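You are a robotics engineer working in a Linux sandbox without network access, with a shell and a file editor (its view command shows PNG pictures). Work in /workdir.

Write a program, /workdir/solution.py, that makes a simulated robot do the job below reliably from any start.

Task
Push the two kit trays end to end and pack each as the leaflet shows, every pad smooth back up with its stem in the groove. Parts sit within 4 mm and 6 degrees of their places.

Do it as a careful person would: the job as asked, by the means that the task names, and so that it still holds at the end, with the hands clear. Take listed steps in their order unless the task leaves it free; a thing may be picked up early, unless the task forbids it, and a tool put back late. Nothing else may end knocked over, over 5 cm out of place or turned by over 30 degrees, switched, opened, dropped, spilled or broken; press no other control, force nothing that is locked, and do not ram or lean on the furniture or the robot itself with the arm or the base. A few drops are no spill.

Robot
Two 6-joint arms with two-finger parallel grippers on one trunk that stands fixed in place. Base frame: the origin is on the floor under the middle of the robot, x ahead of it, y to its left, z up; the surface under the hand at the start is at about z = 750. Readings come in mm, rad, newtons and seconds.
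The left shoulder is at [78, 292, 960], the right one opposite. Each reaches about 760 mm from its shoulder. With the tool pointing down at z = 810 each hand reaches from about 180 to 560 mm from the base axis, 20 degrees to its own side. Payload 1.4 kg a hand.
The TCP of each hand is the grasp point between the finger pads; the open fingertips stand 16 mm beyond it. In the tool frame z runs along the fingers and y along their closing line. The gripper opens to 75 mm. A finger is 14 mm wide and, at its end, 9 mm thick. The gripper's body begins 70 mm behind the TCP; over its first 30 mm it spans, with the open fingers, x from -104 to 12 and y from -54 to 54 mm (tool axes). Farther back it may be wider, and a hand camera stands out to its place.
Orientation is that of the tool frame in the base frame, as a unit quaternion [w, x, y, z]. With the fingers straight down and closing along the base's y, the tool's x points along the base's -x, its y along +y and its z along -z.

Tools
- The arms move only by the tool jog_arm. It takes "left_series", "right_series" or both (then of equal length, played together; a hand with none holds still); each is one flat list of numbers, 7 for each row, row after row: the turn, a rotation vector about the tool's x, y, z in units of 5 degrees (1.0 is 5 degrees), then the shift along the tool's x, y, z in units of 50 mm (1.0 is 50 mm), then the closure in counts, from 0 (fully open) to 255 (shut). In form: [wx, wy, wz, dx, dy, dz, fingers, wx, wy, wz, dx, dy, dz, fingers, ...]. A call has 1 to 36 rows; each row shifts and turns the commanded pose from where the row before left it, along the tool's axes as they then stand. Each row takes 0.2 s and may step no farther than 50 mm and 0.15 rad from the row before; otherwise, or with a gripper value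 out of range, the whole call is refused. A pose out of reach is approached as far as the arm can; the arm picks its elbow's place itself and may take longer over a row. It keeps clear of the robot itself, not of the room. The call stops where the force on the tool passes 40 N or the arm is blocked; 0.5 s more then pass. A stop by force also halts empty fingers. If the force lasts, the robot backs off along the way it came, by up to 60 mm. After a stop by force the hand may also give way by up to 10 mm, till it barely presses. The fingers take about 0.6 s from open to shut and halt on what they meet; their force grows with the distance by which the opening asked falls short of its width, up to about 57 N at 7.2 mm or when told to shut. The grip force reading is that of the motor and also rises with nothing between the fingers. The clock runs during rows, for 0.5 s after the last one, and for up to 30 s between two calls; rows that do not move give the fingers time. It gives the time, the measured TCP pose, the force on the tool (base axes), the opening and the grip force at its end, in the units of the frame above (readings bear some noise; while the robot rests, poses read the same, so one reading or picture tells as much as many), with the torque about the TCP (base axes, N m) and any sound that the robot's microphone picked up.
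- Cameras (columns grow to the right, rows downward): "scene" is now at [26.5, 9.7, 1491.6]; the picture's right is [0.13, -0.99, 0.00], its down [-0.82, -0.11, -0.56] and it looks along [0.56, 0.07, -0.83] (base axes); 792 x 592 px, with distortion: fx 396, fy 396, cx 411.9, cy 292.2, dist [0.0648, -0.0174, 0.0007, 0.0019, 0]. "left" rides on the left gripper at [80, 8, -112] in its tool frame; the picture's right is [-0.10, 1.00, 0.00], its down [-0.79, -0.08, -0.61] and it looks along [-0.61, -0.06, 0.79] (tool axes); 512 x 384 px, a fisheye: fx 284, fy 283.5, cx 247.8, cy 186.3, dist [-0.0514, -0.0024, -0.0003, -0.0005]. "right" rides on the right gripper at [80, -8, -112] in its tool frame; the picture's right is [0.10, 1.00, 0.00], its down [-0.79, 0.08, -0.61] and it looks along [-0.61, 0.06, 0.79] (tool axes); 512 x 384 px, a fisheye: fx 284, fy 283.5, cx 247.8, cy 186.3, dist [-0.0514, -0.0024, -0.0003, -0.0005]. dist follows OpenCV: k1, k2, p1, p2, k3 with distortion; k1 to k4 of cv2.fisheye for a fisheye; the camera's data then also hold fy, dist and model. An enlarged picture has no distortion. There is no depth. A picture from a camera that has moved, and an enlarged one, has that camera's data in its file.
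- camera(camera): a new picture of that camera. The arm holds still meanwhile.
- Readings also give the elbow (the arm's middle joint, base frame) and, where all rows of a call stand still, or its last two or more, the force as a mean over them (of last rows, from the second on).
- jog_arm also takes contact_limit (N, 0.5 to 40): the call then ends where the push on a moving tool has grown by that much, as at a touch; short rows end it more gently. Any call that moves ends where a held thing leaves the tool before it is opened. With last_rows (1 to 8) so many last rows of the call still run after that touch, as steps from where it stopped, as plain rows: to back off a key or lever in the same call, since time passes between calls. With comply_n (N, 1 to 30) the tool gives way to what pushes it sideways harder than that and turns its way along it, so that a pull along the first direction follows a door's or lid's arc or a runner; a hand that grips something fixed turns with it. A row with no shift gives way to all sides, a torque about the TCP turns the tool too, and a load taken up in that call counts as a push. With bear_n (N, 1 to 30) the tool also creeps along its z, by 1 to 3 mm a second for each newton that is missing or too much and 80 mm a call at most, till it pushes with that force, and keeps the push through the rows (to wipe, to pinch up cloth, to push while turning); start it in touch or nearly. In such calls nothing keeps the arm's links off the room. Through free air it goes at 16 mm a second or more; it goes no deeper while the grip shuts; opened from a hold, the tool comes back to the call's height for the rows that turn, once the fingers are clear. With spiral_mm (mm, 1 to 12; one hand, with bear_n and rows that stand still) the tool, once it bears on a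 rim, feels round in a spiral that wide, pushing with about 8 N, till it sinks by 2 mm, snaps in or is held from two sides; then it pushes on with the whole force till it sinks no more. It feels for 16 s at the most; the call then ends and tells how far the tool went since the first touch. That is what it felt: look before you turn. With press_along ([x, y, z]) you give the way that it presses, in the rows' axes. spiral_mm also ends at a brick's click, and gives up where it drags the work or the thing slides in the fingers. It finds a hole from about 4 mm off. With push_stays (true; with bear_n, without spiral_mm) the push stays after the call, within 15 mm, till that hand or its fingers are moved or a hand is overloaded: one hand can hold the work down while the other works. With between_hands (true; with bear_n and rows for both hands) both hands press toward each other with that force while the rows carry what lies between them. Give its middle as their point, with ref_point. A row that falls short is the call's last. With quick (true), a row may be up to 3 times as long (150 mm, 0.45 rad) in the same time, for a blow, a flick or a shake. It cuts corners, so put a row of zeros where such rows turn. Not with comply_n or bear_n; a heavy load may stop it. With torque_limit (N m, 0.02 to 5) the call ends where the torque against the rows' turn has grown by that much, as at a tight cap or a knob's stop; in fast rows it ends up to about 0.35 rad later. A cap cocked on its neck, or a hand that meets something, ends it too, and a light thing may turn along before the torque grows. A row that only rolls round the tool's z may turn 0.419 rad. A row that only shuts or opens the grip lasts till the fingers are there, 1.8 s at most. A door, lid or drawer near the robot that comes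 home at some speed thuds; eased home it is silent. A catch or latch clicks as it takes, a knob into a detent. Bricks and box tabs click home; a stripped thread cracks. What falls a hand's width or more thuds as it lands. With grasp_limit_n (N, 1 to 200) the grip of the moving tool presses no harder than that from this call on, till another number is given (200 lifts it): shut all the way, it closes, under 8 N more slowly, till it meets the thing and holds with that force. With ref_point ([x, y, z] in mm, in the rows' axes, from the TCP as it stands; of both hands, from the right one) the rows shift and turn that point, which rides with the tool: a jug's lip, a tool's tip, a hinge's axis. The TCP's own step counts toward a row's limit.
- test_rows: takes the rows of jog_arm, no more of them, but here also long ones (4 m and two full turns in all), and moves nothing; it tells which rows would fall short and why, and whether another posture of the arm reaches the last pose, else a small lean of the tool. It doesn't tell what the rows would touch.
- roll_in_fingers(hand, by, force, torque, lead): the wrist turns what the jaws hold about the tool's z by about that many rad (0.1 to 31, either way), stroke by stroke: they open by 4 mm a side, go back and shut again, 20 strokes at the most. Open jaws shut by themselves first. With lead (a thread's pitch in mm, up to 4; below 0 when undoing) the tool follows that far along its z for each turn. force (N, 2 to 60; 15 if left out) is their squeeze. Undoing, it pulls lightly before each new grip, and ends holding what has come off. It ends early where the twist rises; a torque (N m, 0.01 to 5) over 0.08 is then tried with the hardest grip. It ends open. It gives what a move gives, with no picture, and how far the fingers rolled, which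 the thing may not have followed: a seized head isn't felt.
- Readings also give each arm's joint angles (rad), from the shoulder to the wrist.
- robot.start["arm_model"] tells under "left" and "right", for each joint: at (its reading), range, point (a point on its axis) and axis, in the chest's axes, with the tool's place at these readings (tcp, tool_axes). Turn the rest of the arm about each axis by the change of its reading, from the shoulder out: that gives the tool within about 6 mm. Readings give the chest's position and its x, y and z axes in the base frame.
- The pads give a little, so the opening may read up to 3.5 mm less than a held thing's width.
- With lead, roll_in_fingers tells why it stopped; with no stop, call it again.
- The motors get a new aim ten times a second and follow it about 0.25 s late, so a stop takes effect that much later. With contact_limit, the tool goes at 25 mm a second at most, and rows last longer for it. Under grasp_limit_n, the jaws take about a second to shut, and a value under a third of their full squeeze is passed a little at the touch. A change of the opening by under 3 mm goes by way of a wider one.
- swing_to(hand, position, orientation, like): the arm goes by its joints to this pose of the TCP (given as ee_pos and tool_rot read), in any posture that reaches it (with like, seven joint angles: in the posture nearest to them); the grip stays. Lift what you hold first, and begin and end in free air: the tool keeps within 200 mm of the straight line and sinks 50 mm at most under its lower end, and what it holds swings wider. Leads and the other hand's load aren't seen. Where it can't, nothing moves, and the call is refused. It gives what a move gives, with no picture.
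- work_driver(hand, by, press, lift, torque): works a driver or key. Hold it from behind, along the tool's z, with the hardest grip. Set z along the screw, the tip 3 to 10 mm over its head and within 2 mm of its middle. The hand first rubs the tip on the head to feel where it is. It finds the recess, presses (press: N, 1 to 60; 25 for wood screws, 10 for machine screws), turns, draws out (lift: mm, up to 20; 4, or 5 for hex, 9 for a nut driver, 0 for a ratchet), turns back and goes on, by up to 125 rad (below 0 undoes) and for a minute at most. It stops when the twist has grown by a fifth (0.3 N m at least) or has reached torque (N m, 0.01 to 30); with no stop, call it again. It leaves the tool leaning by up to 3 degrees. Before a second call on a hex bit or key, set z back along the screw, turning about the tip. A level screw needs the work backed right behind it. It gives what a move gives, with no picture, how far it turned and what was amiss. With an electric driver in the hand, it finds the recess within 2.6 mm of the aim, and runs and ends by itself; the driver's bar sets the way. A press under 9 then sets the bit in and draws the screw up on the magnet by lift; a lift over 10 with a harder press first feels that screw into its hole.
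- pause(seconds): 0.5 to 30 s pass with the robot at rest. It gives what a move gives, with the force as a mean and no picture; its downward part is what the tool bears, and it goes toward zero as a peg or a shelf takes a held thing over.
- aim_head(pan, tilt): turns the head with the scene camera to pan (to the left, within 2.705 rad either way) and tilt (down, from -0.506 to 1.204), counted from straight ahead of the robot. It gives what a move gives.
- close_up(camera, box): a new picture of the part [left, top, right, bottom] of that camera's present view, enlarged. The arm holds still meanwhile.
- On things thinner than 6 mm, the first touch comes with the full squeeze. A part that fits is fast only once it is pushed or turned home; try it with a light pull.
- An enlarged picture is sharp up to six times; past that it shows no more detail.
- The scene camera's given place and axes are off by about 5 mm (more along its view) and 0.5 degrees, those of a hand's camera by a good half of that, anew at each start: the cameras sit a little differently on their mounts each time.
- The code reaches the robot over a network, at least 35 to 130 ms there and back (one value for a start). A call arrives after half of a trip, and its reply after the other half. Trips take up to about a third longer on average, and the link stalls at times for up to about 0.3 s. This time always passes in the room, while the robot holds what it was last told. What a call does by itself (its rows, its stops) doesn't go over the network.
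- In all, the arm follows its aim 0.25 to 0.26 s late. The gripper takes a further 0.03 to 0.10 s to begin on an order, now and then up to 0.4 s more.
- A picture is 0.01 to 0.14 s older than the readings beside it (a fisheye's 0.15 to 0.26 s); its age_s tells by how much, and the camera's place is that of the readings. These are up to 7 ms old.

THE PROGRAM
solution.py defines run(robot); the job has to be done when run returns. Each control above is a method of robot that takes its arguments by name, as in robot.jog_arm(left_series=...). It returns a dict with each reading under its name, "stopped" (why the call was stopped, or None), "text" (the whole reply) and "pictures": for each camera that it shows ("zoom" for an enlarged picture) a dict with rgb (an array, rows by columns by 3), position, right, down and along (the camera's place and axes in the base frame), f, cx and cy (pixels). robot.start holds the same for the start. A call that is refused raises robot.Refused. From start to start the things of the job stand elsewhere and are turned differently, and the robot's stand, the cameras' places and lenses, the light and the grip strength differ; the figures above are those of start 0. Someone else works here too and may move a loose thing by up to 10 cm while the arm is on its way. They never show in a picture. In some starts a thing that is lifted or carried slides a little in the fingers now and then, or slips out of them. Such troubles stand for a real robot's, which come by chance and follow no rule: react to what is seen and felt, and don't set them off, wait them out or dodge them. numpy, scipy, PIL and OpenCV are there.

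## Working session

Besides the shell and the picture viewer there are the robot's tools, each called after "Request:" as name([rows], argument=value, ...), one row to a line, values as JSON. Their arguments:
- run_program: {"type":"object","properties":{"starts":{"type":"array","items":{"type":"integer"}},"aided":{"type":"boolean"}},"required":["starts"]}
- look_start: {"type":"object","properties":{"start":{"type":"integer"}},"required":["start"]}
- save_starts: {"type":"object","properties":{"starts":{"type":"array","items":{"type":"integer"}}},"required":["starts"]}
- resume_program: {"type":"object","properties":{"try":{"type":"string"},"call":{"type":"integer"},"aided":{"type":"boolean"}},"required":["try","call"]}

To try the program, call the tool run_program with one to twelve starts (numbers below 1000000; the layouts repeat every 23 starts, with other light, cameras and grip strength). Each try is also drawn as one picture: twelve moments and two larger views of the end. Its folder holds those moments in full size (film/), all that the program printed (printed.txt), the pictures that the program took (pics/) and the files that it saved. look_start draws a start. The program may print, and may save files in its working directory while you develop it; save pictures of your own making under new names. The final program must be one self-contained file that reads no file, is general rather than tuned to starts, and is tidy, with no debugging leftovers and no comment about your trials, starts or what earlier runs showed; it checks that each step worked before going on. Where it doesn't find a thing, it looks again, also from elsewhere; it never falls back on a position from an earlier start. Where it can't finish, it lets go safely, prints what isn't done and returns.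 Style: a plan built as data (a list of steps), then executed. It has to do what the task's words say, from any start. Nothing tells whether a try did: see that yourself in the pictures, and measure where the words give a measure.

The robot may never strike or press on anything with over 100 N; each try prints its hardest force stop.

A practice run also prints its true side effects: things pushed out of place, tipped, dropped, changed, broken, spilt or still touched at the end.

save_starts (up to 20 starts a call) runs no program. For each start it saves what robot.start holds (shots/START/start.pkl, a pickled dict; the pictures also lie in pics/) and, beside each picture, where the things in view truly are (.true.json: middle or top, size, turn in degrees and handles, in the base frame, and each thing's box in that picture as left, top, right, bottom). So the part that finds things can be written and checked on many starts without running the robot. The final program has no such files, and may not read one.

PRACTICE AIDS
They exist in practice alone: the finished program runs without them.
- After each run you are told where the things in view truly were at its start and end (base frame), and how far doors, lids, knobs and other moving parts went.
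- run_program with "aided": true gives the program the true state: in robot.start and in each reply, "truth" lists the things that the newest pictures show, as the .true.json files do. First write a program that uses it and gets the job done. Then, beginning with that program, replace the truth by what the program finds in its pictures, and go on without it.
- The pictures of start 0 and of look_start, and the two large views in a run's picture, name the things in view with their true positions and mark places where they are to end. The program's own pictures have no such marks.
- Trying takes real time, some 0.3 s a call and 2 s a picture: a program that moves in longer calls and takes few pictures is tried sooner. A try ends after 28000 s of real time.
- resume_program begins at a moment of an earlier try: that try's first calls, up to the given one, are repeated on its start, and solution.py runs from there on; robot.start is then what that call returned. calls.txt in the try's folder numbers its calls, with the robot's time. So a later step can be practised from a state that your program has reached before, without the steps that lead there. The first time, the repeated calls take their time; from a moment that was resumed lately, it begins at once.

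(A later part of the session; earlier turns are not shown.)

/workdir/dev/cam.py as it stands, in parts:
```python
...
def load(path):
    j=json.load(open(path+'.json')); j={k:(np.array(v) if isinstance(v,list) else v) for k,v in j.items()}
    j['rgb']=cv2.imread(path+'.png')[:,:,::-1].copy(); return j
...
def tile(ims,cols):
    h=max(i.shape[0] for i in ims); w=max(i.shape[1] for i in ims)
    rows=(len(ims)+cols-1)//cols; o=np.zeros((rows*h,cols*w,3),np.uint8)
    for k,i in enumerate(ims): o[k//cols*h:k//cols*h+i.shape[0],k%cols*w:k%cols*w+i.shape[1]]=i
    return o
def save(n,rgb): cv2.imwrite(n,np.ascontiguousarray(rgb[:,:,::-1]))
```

```bash
cd /workdir && cat dev/cam.py && cat dev/lib0.py && cat dev/shp.py | head -150 && cat dev/leaf.py
```

```text
import numpy as np, cv2, json, pickle
def load(path):
    j=json.load(open(path+'.json')); j={k:(np.array(v) if isinstance(v,list) else v) for k,v in j.items()}
    j['rgb']=cv2.imread(path+'.png')[:,:,::-1].copy(); return j
def axes(p):
    A=np.array([p['right'],p['down'],p['along']],float).T
    u,_,vt=np.linalg.svd(A); return u@vt
def pix(p,C):
    C=np.atleast_2d(C); x=C[:,0]/C[:,2]; y=C[:,1]/C[:,2]
    m=p.get('model'); fy=p.get('fy',p['f'])
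    if m=='fisheye':
        r=np.hypot(C[:,0],C[:,1])+1e-12; t=np.arctan2(r,C[:,2]); k=p['dist']
        td=t*(1+k[0]*t**2+k[1]*t**4+k[2]*t**6+k[3]*t**8); x=C[:,0]/r*td; y=C[:,1]/r*td
    elif m=='radial':
        k1,k2,p1,p2,k3=p['dist']; r2=x*x+y*y; g=1+k1*r2+k2*r2**2+k3*r2**3
        x,y=x*g+2*p1*x*y+p2*(r2+2*x*x), y*g+p1*(r2+2*y*y)+2*p2*x*y
    return np.c_[p['f']*x+p['cx'],fy*y+p['cy']]
def proj(p,P): return pix(p,(np.atleast_2d(P)-p['position'])@axes(p))
def raysc(p,uv):
    uv=np.atleast_2d(uv).astype(float); m=p.get('model'); fy=p.get('fy',p['f'])
    K=np.array([[p['f'],0,p['cx']],[0,fy,p['cy']],[0,0,1.]])
    if m=='fisheye': xy=cv2.fisheye.undistortPoints(uv[:,None],K,np.array(p['dist'],float))[:,0]
    elif m=='radial': xy=cv2.undistortPoints(uv[:,None],K,np.array(p['dist'],float))[:,0]
    else: xy=(uv-[p['cx'],p['cy']])/[p['f'],fy]
    d=np.c_[xy,np.ones(len(xy))]; return d/np.linalg.norm(d,axis=1)[:,None]
def rays(p,uv): return raysc(p,uv)@axes(p).T
def onz(p,uv,z):
    d=rays(p,uv); return p['position']+d*((z-p['position'][2])/d[:,2])[:,None]
def tile(ims,cols):
    h=max(i.shape[0] for i in ims); w=max(i.shape[1] for i in ims)
    rows=(len(ims)+cols-1)//cols; o=np.zeros((rows*h,cols*w,3),np.uint8)
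    for k,i in enumerate(ims): o[k//cols*h:k//cols*h+i.shape[0],k%cols*w:k%cols*w+i.shape[1]]=i
    return o
def save(n,rgb): cv2.imwrite(n,np.ascontiguousarray(rgb[:,:,::-1]))
import numpy as np, cv2, pickle, math
from scipy.spatial.transform import Rotation as Rot
def q2R(q): return Rot.from_quat([q[1],q[2],q[3],q[0]]).as_matrix()
DOWN=np.array([[-1.,0,0],[0,1,0],[0,0,-1]])
def Rz(a): return Rot.from_euler('z',a,degrees=True).as_matrix()
def Ry(a): return Rot.from_euler('y',a,degrees=True).as_matrix()
def Rx(a): return Rot.from_euler('x',a,degrees=True).as_matrix()
def rodr(a,t):
    K=np.array([[0,-a[2],a[1]],[a[2],0,-a[0]],[-a[1],a[0],0]]); return np.eye(3)+math.sin(t)*K+(1-math.cos(t))*K@K
class Kin:
    J=[0,1,3,4,5,6]
    def __init__(s,start,side):
        m=start['arm_model'][side]; J=s.J
        s.at=np.array(m['at'])[J]; s.rng=np.array(m['range'])[J]
        s.pt=np.array(m['point'])[J]+start['chest position']; s.ax=np.array(m['axis'])[J]; s.ax/=np.linalg.norm(s.ax,axis=1)[:,None]
        s.tcp=np.array(m['tcp'])+start['chest position']; u,_,vt=np.linalg.svd(np.array(m['tool_axes']).T); s.R=u@vt
    def fk(s,q,full=False):
        R=np.eye(3);t=np.zeros(3);P=[];A=[]
        for i in range(6):
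            P.append(R@s.pt[i]+t);A.append(R@s.ax[i])
            Q=rodr(s.ax[i],q[i]-s.at[i]); t=t+R@(s.pt[i]-Q@s.pt[i]); R=R@Q
        return (R@s.tcp+t,R@s.R,np.array(P),np.array(A)) if full else (R@s.tcp+t,R@s.R)
    def ik(s,p,R,q=None,margin=0.03):
        q=s.at.copy() if q is None else np.array(q,float)
        for it in range(80):
            pp,RR,P,A=s.fk(q,True)
            e=np.r_[p-pp,200*Rot.from_matrix(R@RR.T).as_rotvec()]
            if np.linalg.norm(e)<0.05: break
            Jm=np.r_[np.cross(A,pp-P).T,200*A.T]
            d=np.linalg.solve(Jm.T@Jm+30*np.eye(6),Jm.T@e); d*=min(1,0.4/np.abs(d).max())
            q=np.clip(q+d,s.rng[:,0]+margin,s.rng[:,1]-margin)
        return q,np.linalg.norm(e)
def axes(p):
    A=np.array([p['right'],p['down'],p['along']],float).T
    u,_,vt=np.linalg.svd(A); return u@vt
def pix(p,C):
    C=np.atleast_2d(C); x=C[:,0]/C[:,2]; y=C[:,1]/C[:,2]
    m=p.get('model'); fy=p.get('fy',p['f'])
    if m=='fisheye':
        r=np.hypot(C[:,0],C[:,1])+1e-12; t=np.arctan2(r,C[:,2]); k=p['dist']
        td=t*(1+k[0]*t**2+k[1]*t**4+k[2]*t**6+k[3]*t**8); x=C[:,0]/r*td; y=C[:,1]/r*td
    elif m=='radial':
        k1,k2,p1,p2,k3=p['dist']; r2=x*x+y*y; g=1+k1*r2+k2*r2**2+k3*r2**3
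        x,y=x*g+2*p1*x*y+p2*(r2+2*x*x), y*g+p1*(r2+2*y*y)+2*p2*x*y
    return np.c_[p['f']*x+p['cx'],fy*y+p['cy']]
def proj(p,P): return pix(p,(np.atleast_2d(P)-p['position'])@axes(p))
class Log:
    def __init__(s,robot): s.r=robot; s.log=[('start',{},robot.start)]; s.start=robot.start; s.Refused=robot.Refused
    def __getattr__(s,n):
        def f(**k):
            r=getattr(s.r,n)(**k); s.log.append((n,k,{a:(b if a!='pictures' else {c:{x:y for x,y in p.items() if x!='rgb'} for c,p in b.items()}) for a,b in r.items()})); return r
        return f
    def dump(s): pickle.dump(s.log[1:],open('log.pkl','wb')); pickle.dump({k:v for k,v in s.start.items() if k!='pictures'},open('start.pkl','wb'))
class Arm:
    def __init__(s,robot,side):
        s.r=robot; s.side=side; s.k=Kin(robot.start,side); s.g=0; s.read(robot.start); s.cp,s.cR=s.p,s.R
        pic=robot.start['pictures'][side]; s.camR=s.R.T@axes(pic); s.camp=s.R.T@(pic['position']-s.p); s.lens={k:v for k,v in pic.items() if k!='rgb'}
    def read(s,r):
        s.p=np.array(r[s.side+'_ee_pos']); s.R=q2R(r[s.side+'_tool_rot']); s.q=np.array(r[s.side+'_joint angles'])[Kin.J]; s.last=r
    def play(s,poses,fromcmd=False,**kw):
        p,R=(s.cp,s.cR) if fromcmd else (s.p,s.R); rows=[]
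        for p1,R1 in poses:
            rv=Rot.from_matrix(R.T@R1).as_rotvec(); d=p1-p
            n=max(1,int(math.ceil(max(np.linalg.norm(d)/kw.get('step',45),np.linalg.norm(rv)/0.14))))
            for i in range(n):
                rows.append([float(x) for x in list(rv/n/math.radians(5))+list(R.T@d/n/50)+[s.g]]); R=R@Rot.from_rotvec(rv/n).as_matrix()
            p=p1
        kw.pop('step',0)
        for i in range(0,len(rows),36):
            r=s.r.jog_arm(**{s.side+'_series':sum(rows[i:i+36],[])},**kw); s.read(r)
            if r['stopped']: print('STOPPED',r['stopped']); break
        s.cp,s.cR=p,R
        return r
    def goq(s,q):
        n=max(1,int(np.abs(q-s.q).max()/0.1)+1); return s.play([s.k.fk(s.q+(q-s.q)*(i+1)/n) for i in range(n)])
    def go(s,p,R,**kw): return s.play([(np.array(p,float),R)],**kw)
    def campic(s,p=None,R=None):
        p=s.p if p is None else p; R=s.R if R is None else R; A=R@s.camR
        return dict(s.lens,position=p+R@s.camp,right=A[:,0],down=A[:,1],along=A[:,2])
    def zoom(s,P,pad=10,minw=0):
        uv=proj(s.campic(),P); a=uv.min(0)-pad; b=uv.max(0)+pad
        a=np.clip(a,0,[511,383]); b=np.clip(b,0,[511,383])
        return s.r.close_up(camera=s.side,box=[int(a[0]),int(a[1]),int(b[0]),int(b[1])])
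from fit0 import *
from scipy.spatial import ConvexHull
def box(x,y,z): return np.array([[a,b,c] for a in x for b in y for c in z],float)
def cylz(c,r,zs,n=32): return np.array([[c[0]+r*np.cos(a),c[1]+r*np.sin(a),z] for a in np.arange(n)*2*np.pi/n for z in zs])
def cyly(c,r,ys,n=48): return np.array([[c[0]+r*np.cos(a),y,c[1]+r*np.sin(a)] for a in np.arange(n)*2*np.pi/n for y in ys])
def sil(pieces,R,t,step=2):
    H=[]
    for V in pieces:
        C=V@R.T+t; xy=(C[:,:2]/C[:,2:]*1000).astype('f4'); H.append(cv2.convexHull(xy)[:,0])
    Ps=[];Ts=[]
    for i,V in enumerate(pieces):
        P,T=outline(V,R,t,step); C=P@R.T+t; xy=C[:,:2]/C[:,2:]*1000; keep=np.ones(len(P),bool)
        for j,h in enumerate(H):
            if j!=i:
                e=np.roll(h,-1,0)-h; n=np.c_[e[:,1],-e[:,0]]/(np.linalg.norm(e,axis=1)[:,None]+1e-9)
                keep&=((xy[:,None]-h)*n).sum(2).max(1)>0.3*1000/C[:,2]
        Ps.append(P[keep]);Ts.append(T[keep])
    return np.vstack(Ps),np.vstack(Ts)
def edge(I,a,n,rad):
    o=np.arange(-rad-1,rad+1.01,.5); X=a[:,None]+o[None,:,None]*n[:,None]
    v=cv2.remap(I,X[...,0].astype('f4'),X[...,1].astype('f4'),cv2.INTER_LINEAR,borderMode=cv2.BORDER_REPLICATE)
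    g=(v[:,:-4]-v[:,4:]); m=np.abs(v[:,:-4])+np.abs(v[:,4:])+30; o=o[2:-2]; k=np.argmax(g*np.exp(-.5*(o/rad)**2),1); k=np.clip(k,1,len(o)-2); r=np.arange(len(a))
    y0,y1,y2=g[r,k-1],g[r,k],g[r,k+1]; d=np.clip(.5*(y0-y2)/np.minimum(y0-2*y1+y2,-1e-6),-1,1)
    ins=(a>2).all(1)&(a[:,0]<I.shape[1]-3)&(a[:,1]<I.shape[0]-3)
    return o[k]+.5*d,y1/m[r,k]*ins
def fitp(p,I,pieces,R,t,rads,prior=(.1,20)):
    x0=np.zeros(6); L=np.diag([1/prior[0]**2]*3+[1/prior[1]**2]*3)
    for rad in rads:
        P,T=sil(pieces,R,t); a,n=normals(p,P,T,R,t); d,g=edge(I,a,n,rad); tg=a+n*d[:,None]
        for it in range(3):
            C=P@R.T+t; a=pix(p,C); e=((tg-a)*n).sum(1)
            G=np.stack([((pix(p,C+np.eye(3)[k]*.01)-a)*n).sum(1)/.01 for k in range(3)],1); J=np.c_[np.cross(C,G),G]
            w=np.clip(g/.12,0,1)/(1+(e/(rad/4))**2)/max(1,rad/3)**2; x=np.linalg.solve(J.T@(J*w[:,None])+L,J.T@(w*e)-L@x0); x0+=x
            q=Rot.from_rotvec(x[:3]).as_matrix(); R=q@R; t=q@t+x[3:]
    return R,t,e,w,a
def ch(p,k): 
    f=p['rgb'].astype('f4'); return cv2.GaussianBlur(f[...,0] if k=='r' else -f.max(2),(0,0),.6)
def ortho(p,R,t,o,ex,ey,ur,vr,S=6,gam=.6,grid=5):
    """object plane o+u*ex+v*ey ; u to the right, v up"""
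    U,V=np.meshgrid(np.arange(ur[0],ur[1],1/S),np.arange(vr[1],vr[0],-1/S)); P=np.array(o)+U[...,None]*np.array(ex)+V[...,None]*np.array(ey)
    uv=pix(p,P.reshape(-1,3)@R.T+t).astype('f4').reshape(*U.shape,2); im=(255*(cv2.remap(p['rgb'],uv[...,0],uv[...,1],cv2.INTER_CUBIC)/255.)**gam).astype('u1')
    for u in range(int(ur[0]//grid*grid),int(ur[1]),grid):
        for v in range(int(vr[0]//grid*grid),int(vr[1]),grid): cv2.circle(im,(int((u-ur[0])*S),int((vr[1]-v)*S)),1,(255,0,0) if u==0 or v==0 else (255,255,0) if u%25==0 or v%25==0 else (0,255,255),-1)
    return im
import sys; sys.path.insert(0,'/workdir/dev')
from cam import *
from scipy.ndimage import map_coordinates
def refine(im,C):
    g=im.astype(float).mean(2); lines=[]
    for i in range(4):
        a,b=np.array(C[i],float),np.array(C[(i+1)%4],float); t=(b-a)/np.linalg.norm(b-a); n=np.array([t[1],-t[0]]); pts=[]
        for s in np.linspace(.15,.85,40):
            o=np.arange(-5,5.01,.25); P=a+(b-a)*s+o[:,None]*n; v=map_coordinates(g,[P[:,1],P[:,0]],order=3)
            pts.append(P[np.argmin(v[8:-8])+8])
        l=cv2.fitLine(np.array(pts,'f4'),cv2.DIST_HUBER,0,.01,.01).ravel(); lines.append(np.cross([l[2],l[3],1],[l[2]+l[0],l[3]+l[1],1]))
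    return np.array([(lambda h:h[:2]/h[2])(np.cross(lines[i-1],lines[i])) for i in range(4)])
S=5; out=[]
for f,C in (('071',[(107,165),(370,234),(364,428),(91,336)]),('072',[(124,124),(382,196),(362,393),(94,304)])):
    im=load(f'/workdir/runs/007_start15/pics/{f}_zoom')['rgb'][::-1,::-1].copy()
    C=refine(im,C); C=refine(im,C); print(C)
    D=np.array([(125-117.5,80-73.5),(125+117.5,80-73.5),(125+117.5,80+73.5),(125-117.5,80+73.5)])*S
    o=cv2.warpPerspective(im,cv2.getPerspectiveTransform(C.astype('f4'),D.astype('f4')),(250*S,160*S),flags=cv2.INTER_CUBIC); out.append(o)
o=(255*((out[0]/255.+out[1]/255.)/2)**0.6).astype(np.uint8); save('/workdir/v/above_raw.png',o)
for Y in range(-120,121,10):
    for X in range(-80,81,10): cv2.circle(o,((125-Y)*S,(80-X)*S),2,(0,255,255) if X%50 or Y%50 else (255,0,0),-1)
    cv2.putText(o,str(Y),((125-Y)*S-14,14),0,.45,(0,0,255),1)
for X in range(-70,71,10): cv2.putText(o,str(X),(0,(80-X)*S+4),0,.45,(0,0,255),1)
save('/workdir/v/above.png',o)
```

View /workdir/start0/pics/000_scene.png

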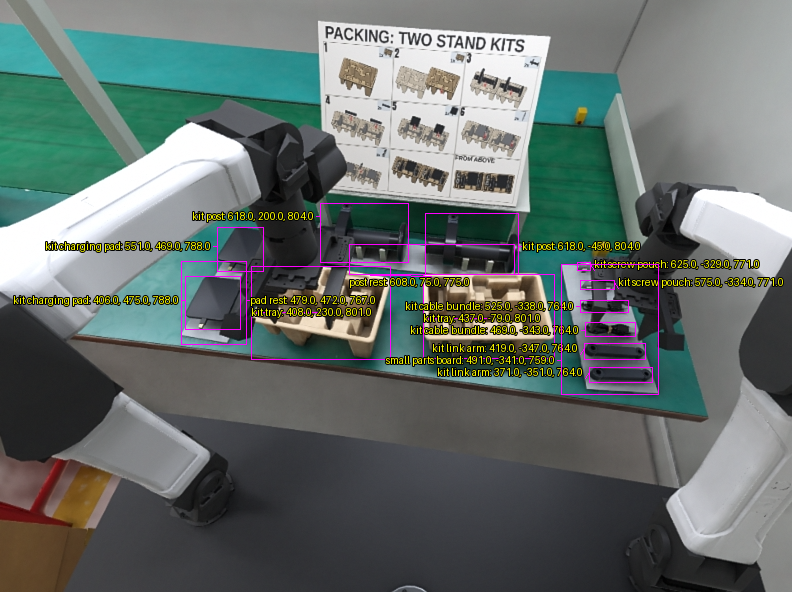

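View /workdir/v/above.png

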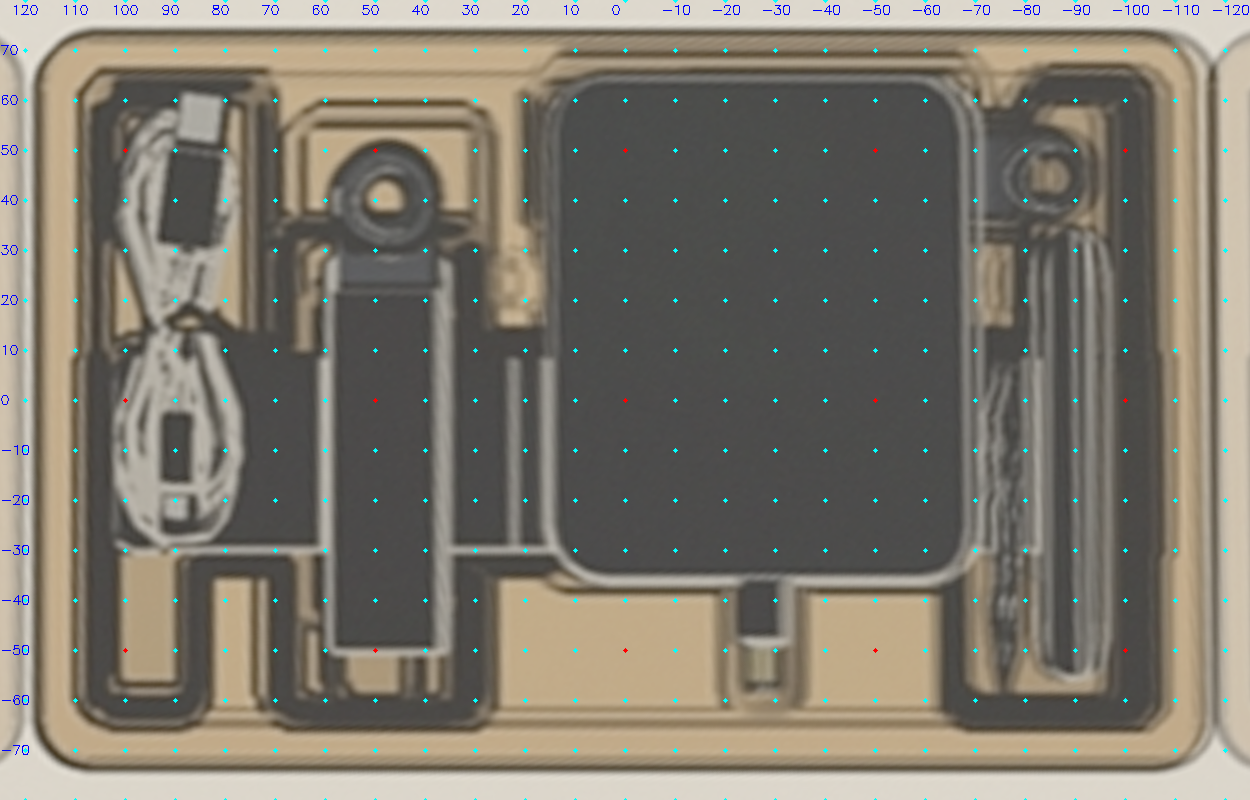

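```bash
cd /workdir && python -c "
import sys; sys.path.insert(0,'dev')
from cam import *
ims=[load(f'runs/007_start15/pics/0{k}_zoom')['rgb'][::-1,::-1] for k in (73,74,75,77,78,79)]
save('v/a.png',tile(ims,3))
"; ls runs/008_start15/pics | head -200 | tr '\n' ' '; cat shots/15/pics/000_scene.true.json | head -c 3000
```

```text
000_left.json 000_left.png 000_right.json 000_right.png 000_scene.json 000_scene.png 003_zoom.json 003_zoom.png 004_zoom.json 004_zoom.png 005_zoom.json 005_zoom.png 006_zoom.json 006_zoom.png 007_zoom.json 007_zoom.png 008_zoom.json 008_zoom.png 013_right.json 013_right.png 014_zoom.json 014_zoom.png 015_zoom.json 015_zoom.png 016_zoom.json 016_zoom.png 020_right.json 020_right.png 021_zoom.json 021_zoom.png 022_zoom.json 022_zoom.png 023_zoom.json 023_zoom.png 027_right.json 027_right.png 028_zoom.json 028_zoom.png 029_zoom.json 029_zoom.png 030_zoom.json 030_zoom.png 038_right.json 038_right.png 039_zoom.json 039_zoom.png 042_right.json 042_right.png 043_zoom.json 043_zoom.png 047_right.json 047_right.png 048_zoom.json 048_zoom.png 051_right.json 051_right.png 052_zoom.json 052_zoom.png 056_right.json 056_right.png 057_zoom.json 057_zoom.png 061_right.json 061_right.png 062_zoom.json 062_zoom.png 070_left.json 070_left.png 071_zoom.json 071_zoom.png 074_left.json 074_left.png 075_zoom.json 075_zoom.png 079_left.json 079_left.png 080_zoom.json 080_zoom.png 088_left.json 088_left.png 089_zoom.json 089_zoom.png 090_zoom.json 090_zoom.png 093_left.json 093_left.png 094_zoom.json 094_zoom.png 095_zoom.json 095_zoom.png 099_left.json 099_left.png 100_zoom.json 100_zoom.png 101_zoom.json 101_zoom.png 105_left.json 105_left.png 106_zoom.json 106_zoom.png 107_zoom.json 107_zoom.png 115_zoom.json 115_zoom.png 116_right.json 116_right.png 118_zoom.json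 118_zoom.png 119_right.json 119_right.png 121_zoom.json 121_zoom.png 122_right.json 122_right.png 127_zoom.json 127_zoom.png 128_right.json 128_right.png 130_zoom.json 130_zoom.png 131_right.json 131_right.png 133_zoom.json 133_zoom.png 134_right.json 134_right.png {"time_s": 0.0, "things": [{"name": "kit post", "centre": [518.0, 149.0, 804.0], "size": [92.0, 107.0, 199.0], "yaw": 0.0, "tilt": 90, "foot_top_z": [753.0, 854.0], "box": [296, 209, 392, 266]}, {"name": "kit link arm", "centre": [281.0, -416.0, 764.0], "size": [109.0, 19.0, 16.0], "yaw": -81.0, "tilt": 0, "foot_top_z": [756.0, 772.0], "box": [602, 346, 663, 365]}, {"name": "kit charging pad", "centre": [330.0, 424.0, 788.0], "size": [86.0, 123.0, 8.0], "yaw": -83.0, "tilt": 0, "foot_top_z": [784.0, 792.0], "box": [169, 295, 222, 355]}, {"name": "kit screw pouch", "centre": [484.0, -392.0, 771.0], "size": [66.0, 30.0, 6.0], "yaw": -83.0, "tilt": 90, "foot_top_z": [756.0, 786.0], "box": [579, 258, 615, 269]}, {"name": "kit cable bundle", "centre": [378.0, -405.0, 764.0], "size": [91.0, 29.0, 17.0], "yaw": -85.0, "tilt": 0, "foot_top_z": [756.0, 773.0], "box": [591, 302, 640, 316]}, {"name": "kit tray", "centre": [360.0, -159.0, 801.0], "size": [235.0, 147.0, 103.0], "yaw": -86.0, "tilt": 0, "foot_top_z": [750.0, 853.0], "box": [434, 260, 573, 350]}, {"name": "kit post", "centre": [518.0, -96.0, 804.0], "size": [92.0, 107.0, 199.0], "yaw": 0.0, "tilt": 90, "foot_top_z": [753.0, 854.0], "box": [413, 208, 510, 264]}, {"name": "kit link arm", "centre": [328.0, -410.0, 764.0], "size": [109.0, 19.0, 16.0], "yaw": -84.0, "tilt": 0, "foot_top_z": [756.0, 772.0], "box": [592, 324, 652, 341]}, {"name": "kit charging pad", "centre": [474.0, 436.0, 788.0], "size": [86.0, 123.0, 8.0], "yaw": -88.0, "tilt": 0, "foot_top_z":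 [784.0, 792.0], "box": [183, 238, 224, 288]}, {"name": "kit screw pouch", "centre": [534.0, -387.0, 771.0], "size": [66.0, 30.0, 6.0], "yaw": -83.0, "tilt": 90, "foot_top_z": [756.0, 786.0], "box": [571, 239, 607, 250]}, {"name": "kit cable bundle", "centre": [434.0, -398.0, 764.0], "size": [91.0, 29.0, 17.0], "yaw": -82.0, "tilt": 0, "foot_top_z": [756.0, 773.0], "box": [581, 278, 629, 293]}, {"name": "kit tray", "centre": [338.0, 180.0, 801.0], "size": [235.0, 147.0, 103.0], "yaw": -90.0, "tilt": 0, "foot_top_z": [750.0, 853.0], "box": [243, 272, 382, 358]}, {"name": "small parts board", "centre": [400.0, -402.0, 759.0], "size": [130.0, 300.0, 18.0], "yaw": -83.0, "tilt": 0, "foot_top_z": [750.0, 768.0], "box": [555, 241, 671, 376]}, {"name": "post rest", "centre": [508.0, 25.0, 775.0], "size": [460.0, 80.0, 50.0], "yaw": -90.0, "tilt": 0, "foot_top_z": [750.0, 800.0], "box": [299, 244, 497, 275]}, {"name": "pad rest", "centre": [402.0, 430.0, 767.0], "size": [100.0, 285.0, 34.0], "yaw": -86.0, "tilt": 0, "foot_top_z": [750.0, 784.0], "box": [170, 278, 231, 367]}, {"name": "leaflet", "centre": [666.0, 44.0, 1017.0], "size": [420.0, 193.0, 265.0], "yaw": -90.0, "tilt": 0, "foot_top_z": [884.0, 1149.0], "box": [255, 7, 521, 197]}]}
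```

View /workdir/v/a.png

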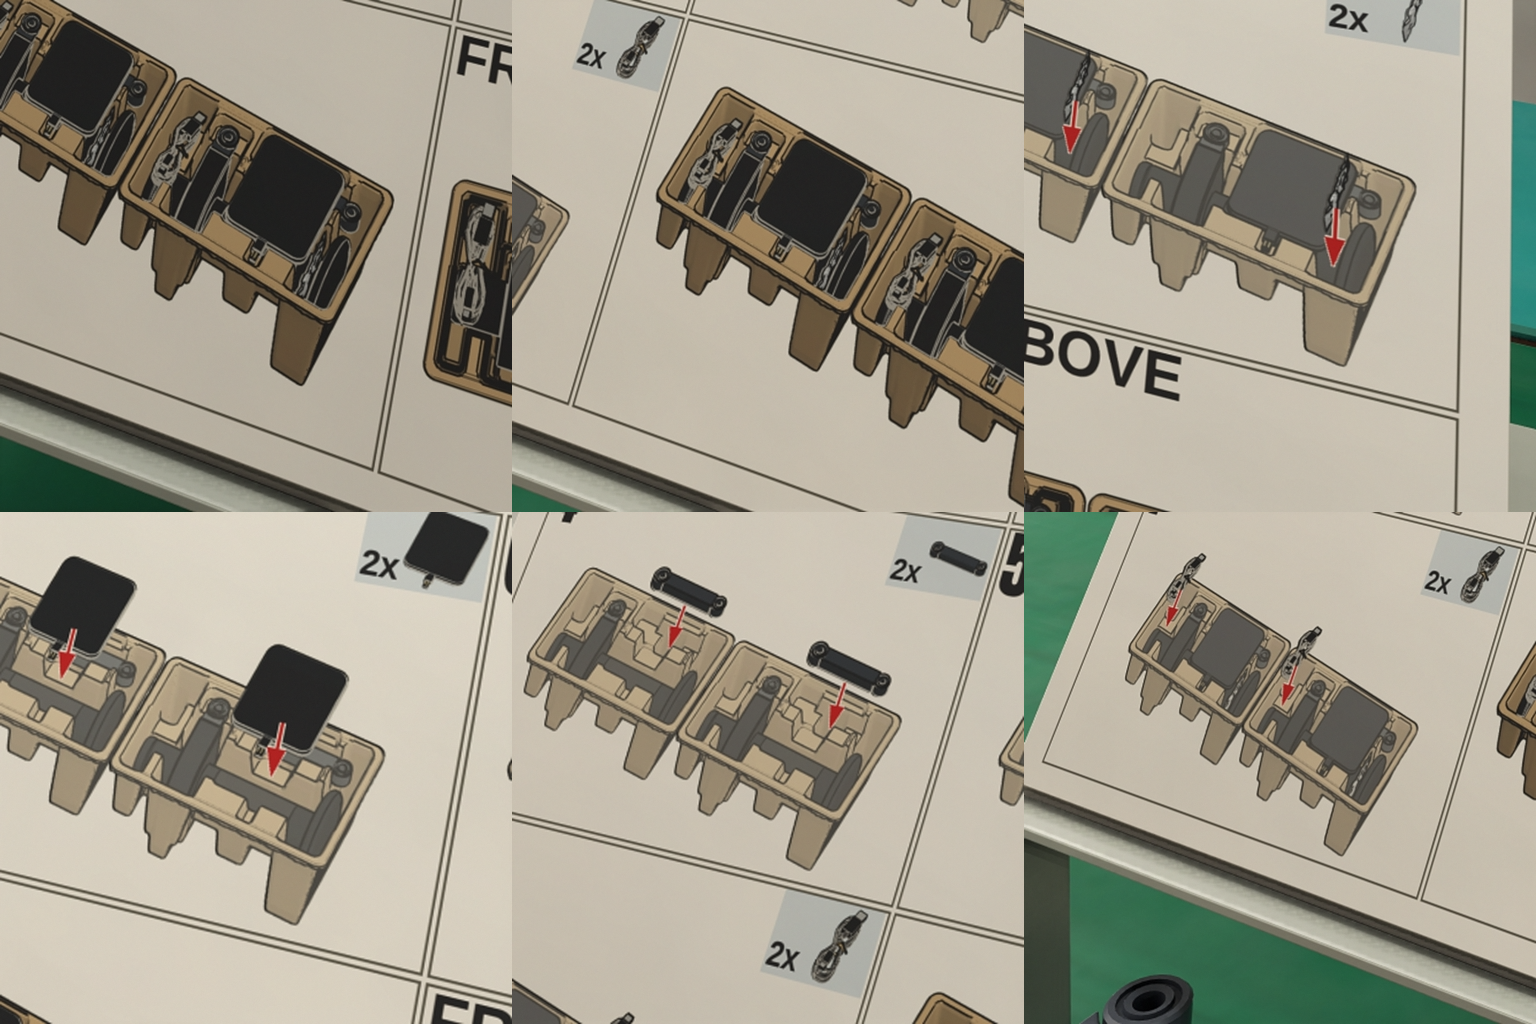

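```bash
cd /workdir && python -c "
import sys; sys.path.insert(0,'dev')
from cam import *
ims=[cv2.resize(load(f'runs/008_start15/pics/{k:03d}_zoom')['rgb'],(400,400),interpolation=cv2.INTER_AREA) for k in (14,15,16,21,22,23,28,29,30,89,90,94,95,100,101,106)]
save('v/b.png',(255*(tile(ims,4)/255.)**.7).astype('u1'))
ims=[cv2.resize(load(f'runs/008_start15/pics/{k:03d}_zoom')['rgb'],(500,500),interpolation=cv2.INTER_AREA) for k in (39,43,48,52,57,62,71,75,80)]
save('v/c.png',(255*(tile(ims,3)/255.)**.6).astype('u1'))
"
```

```text
(no output)
```

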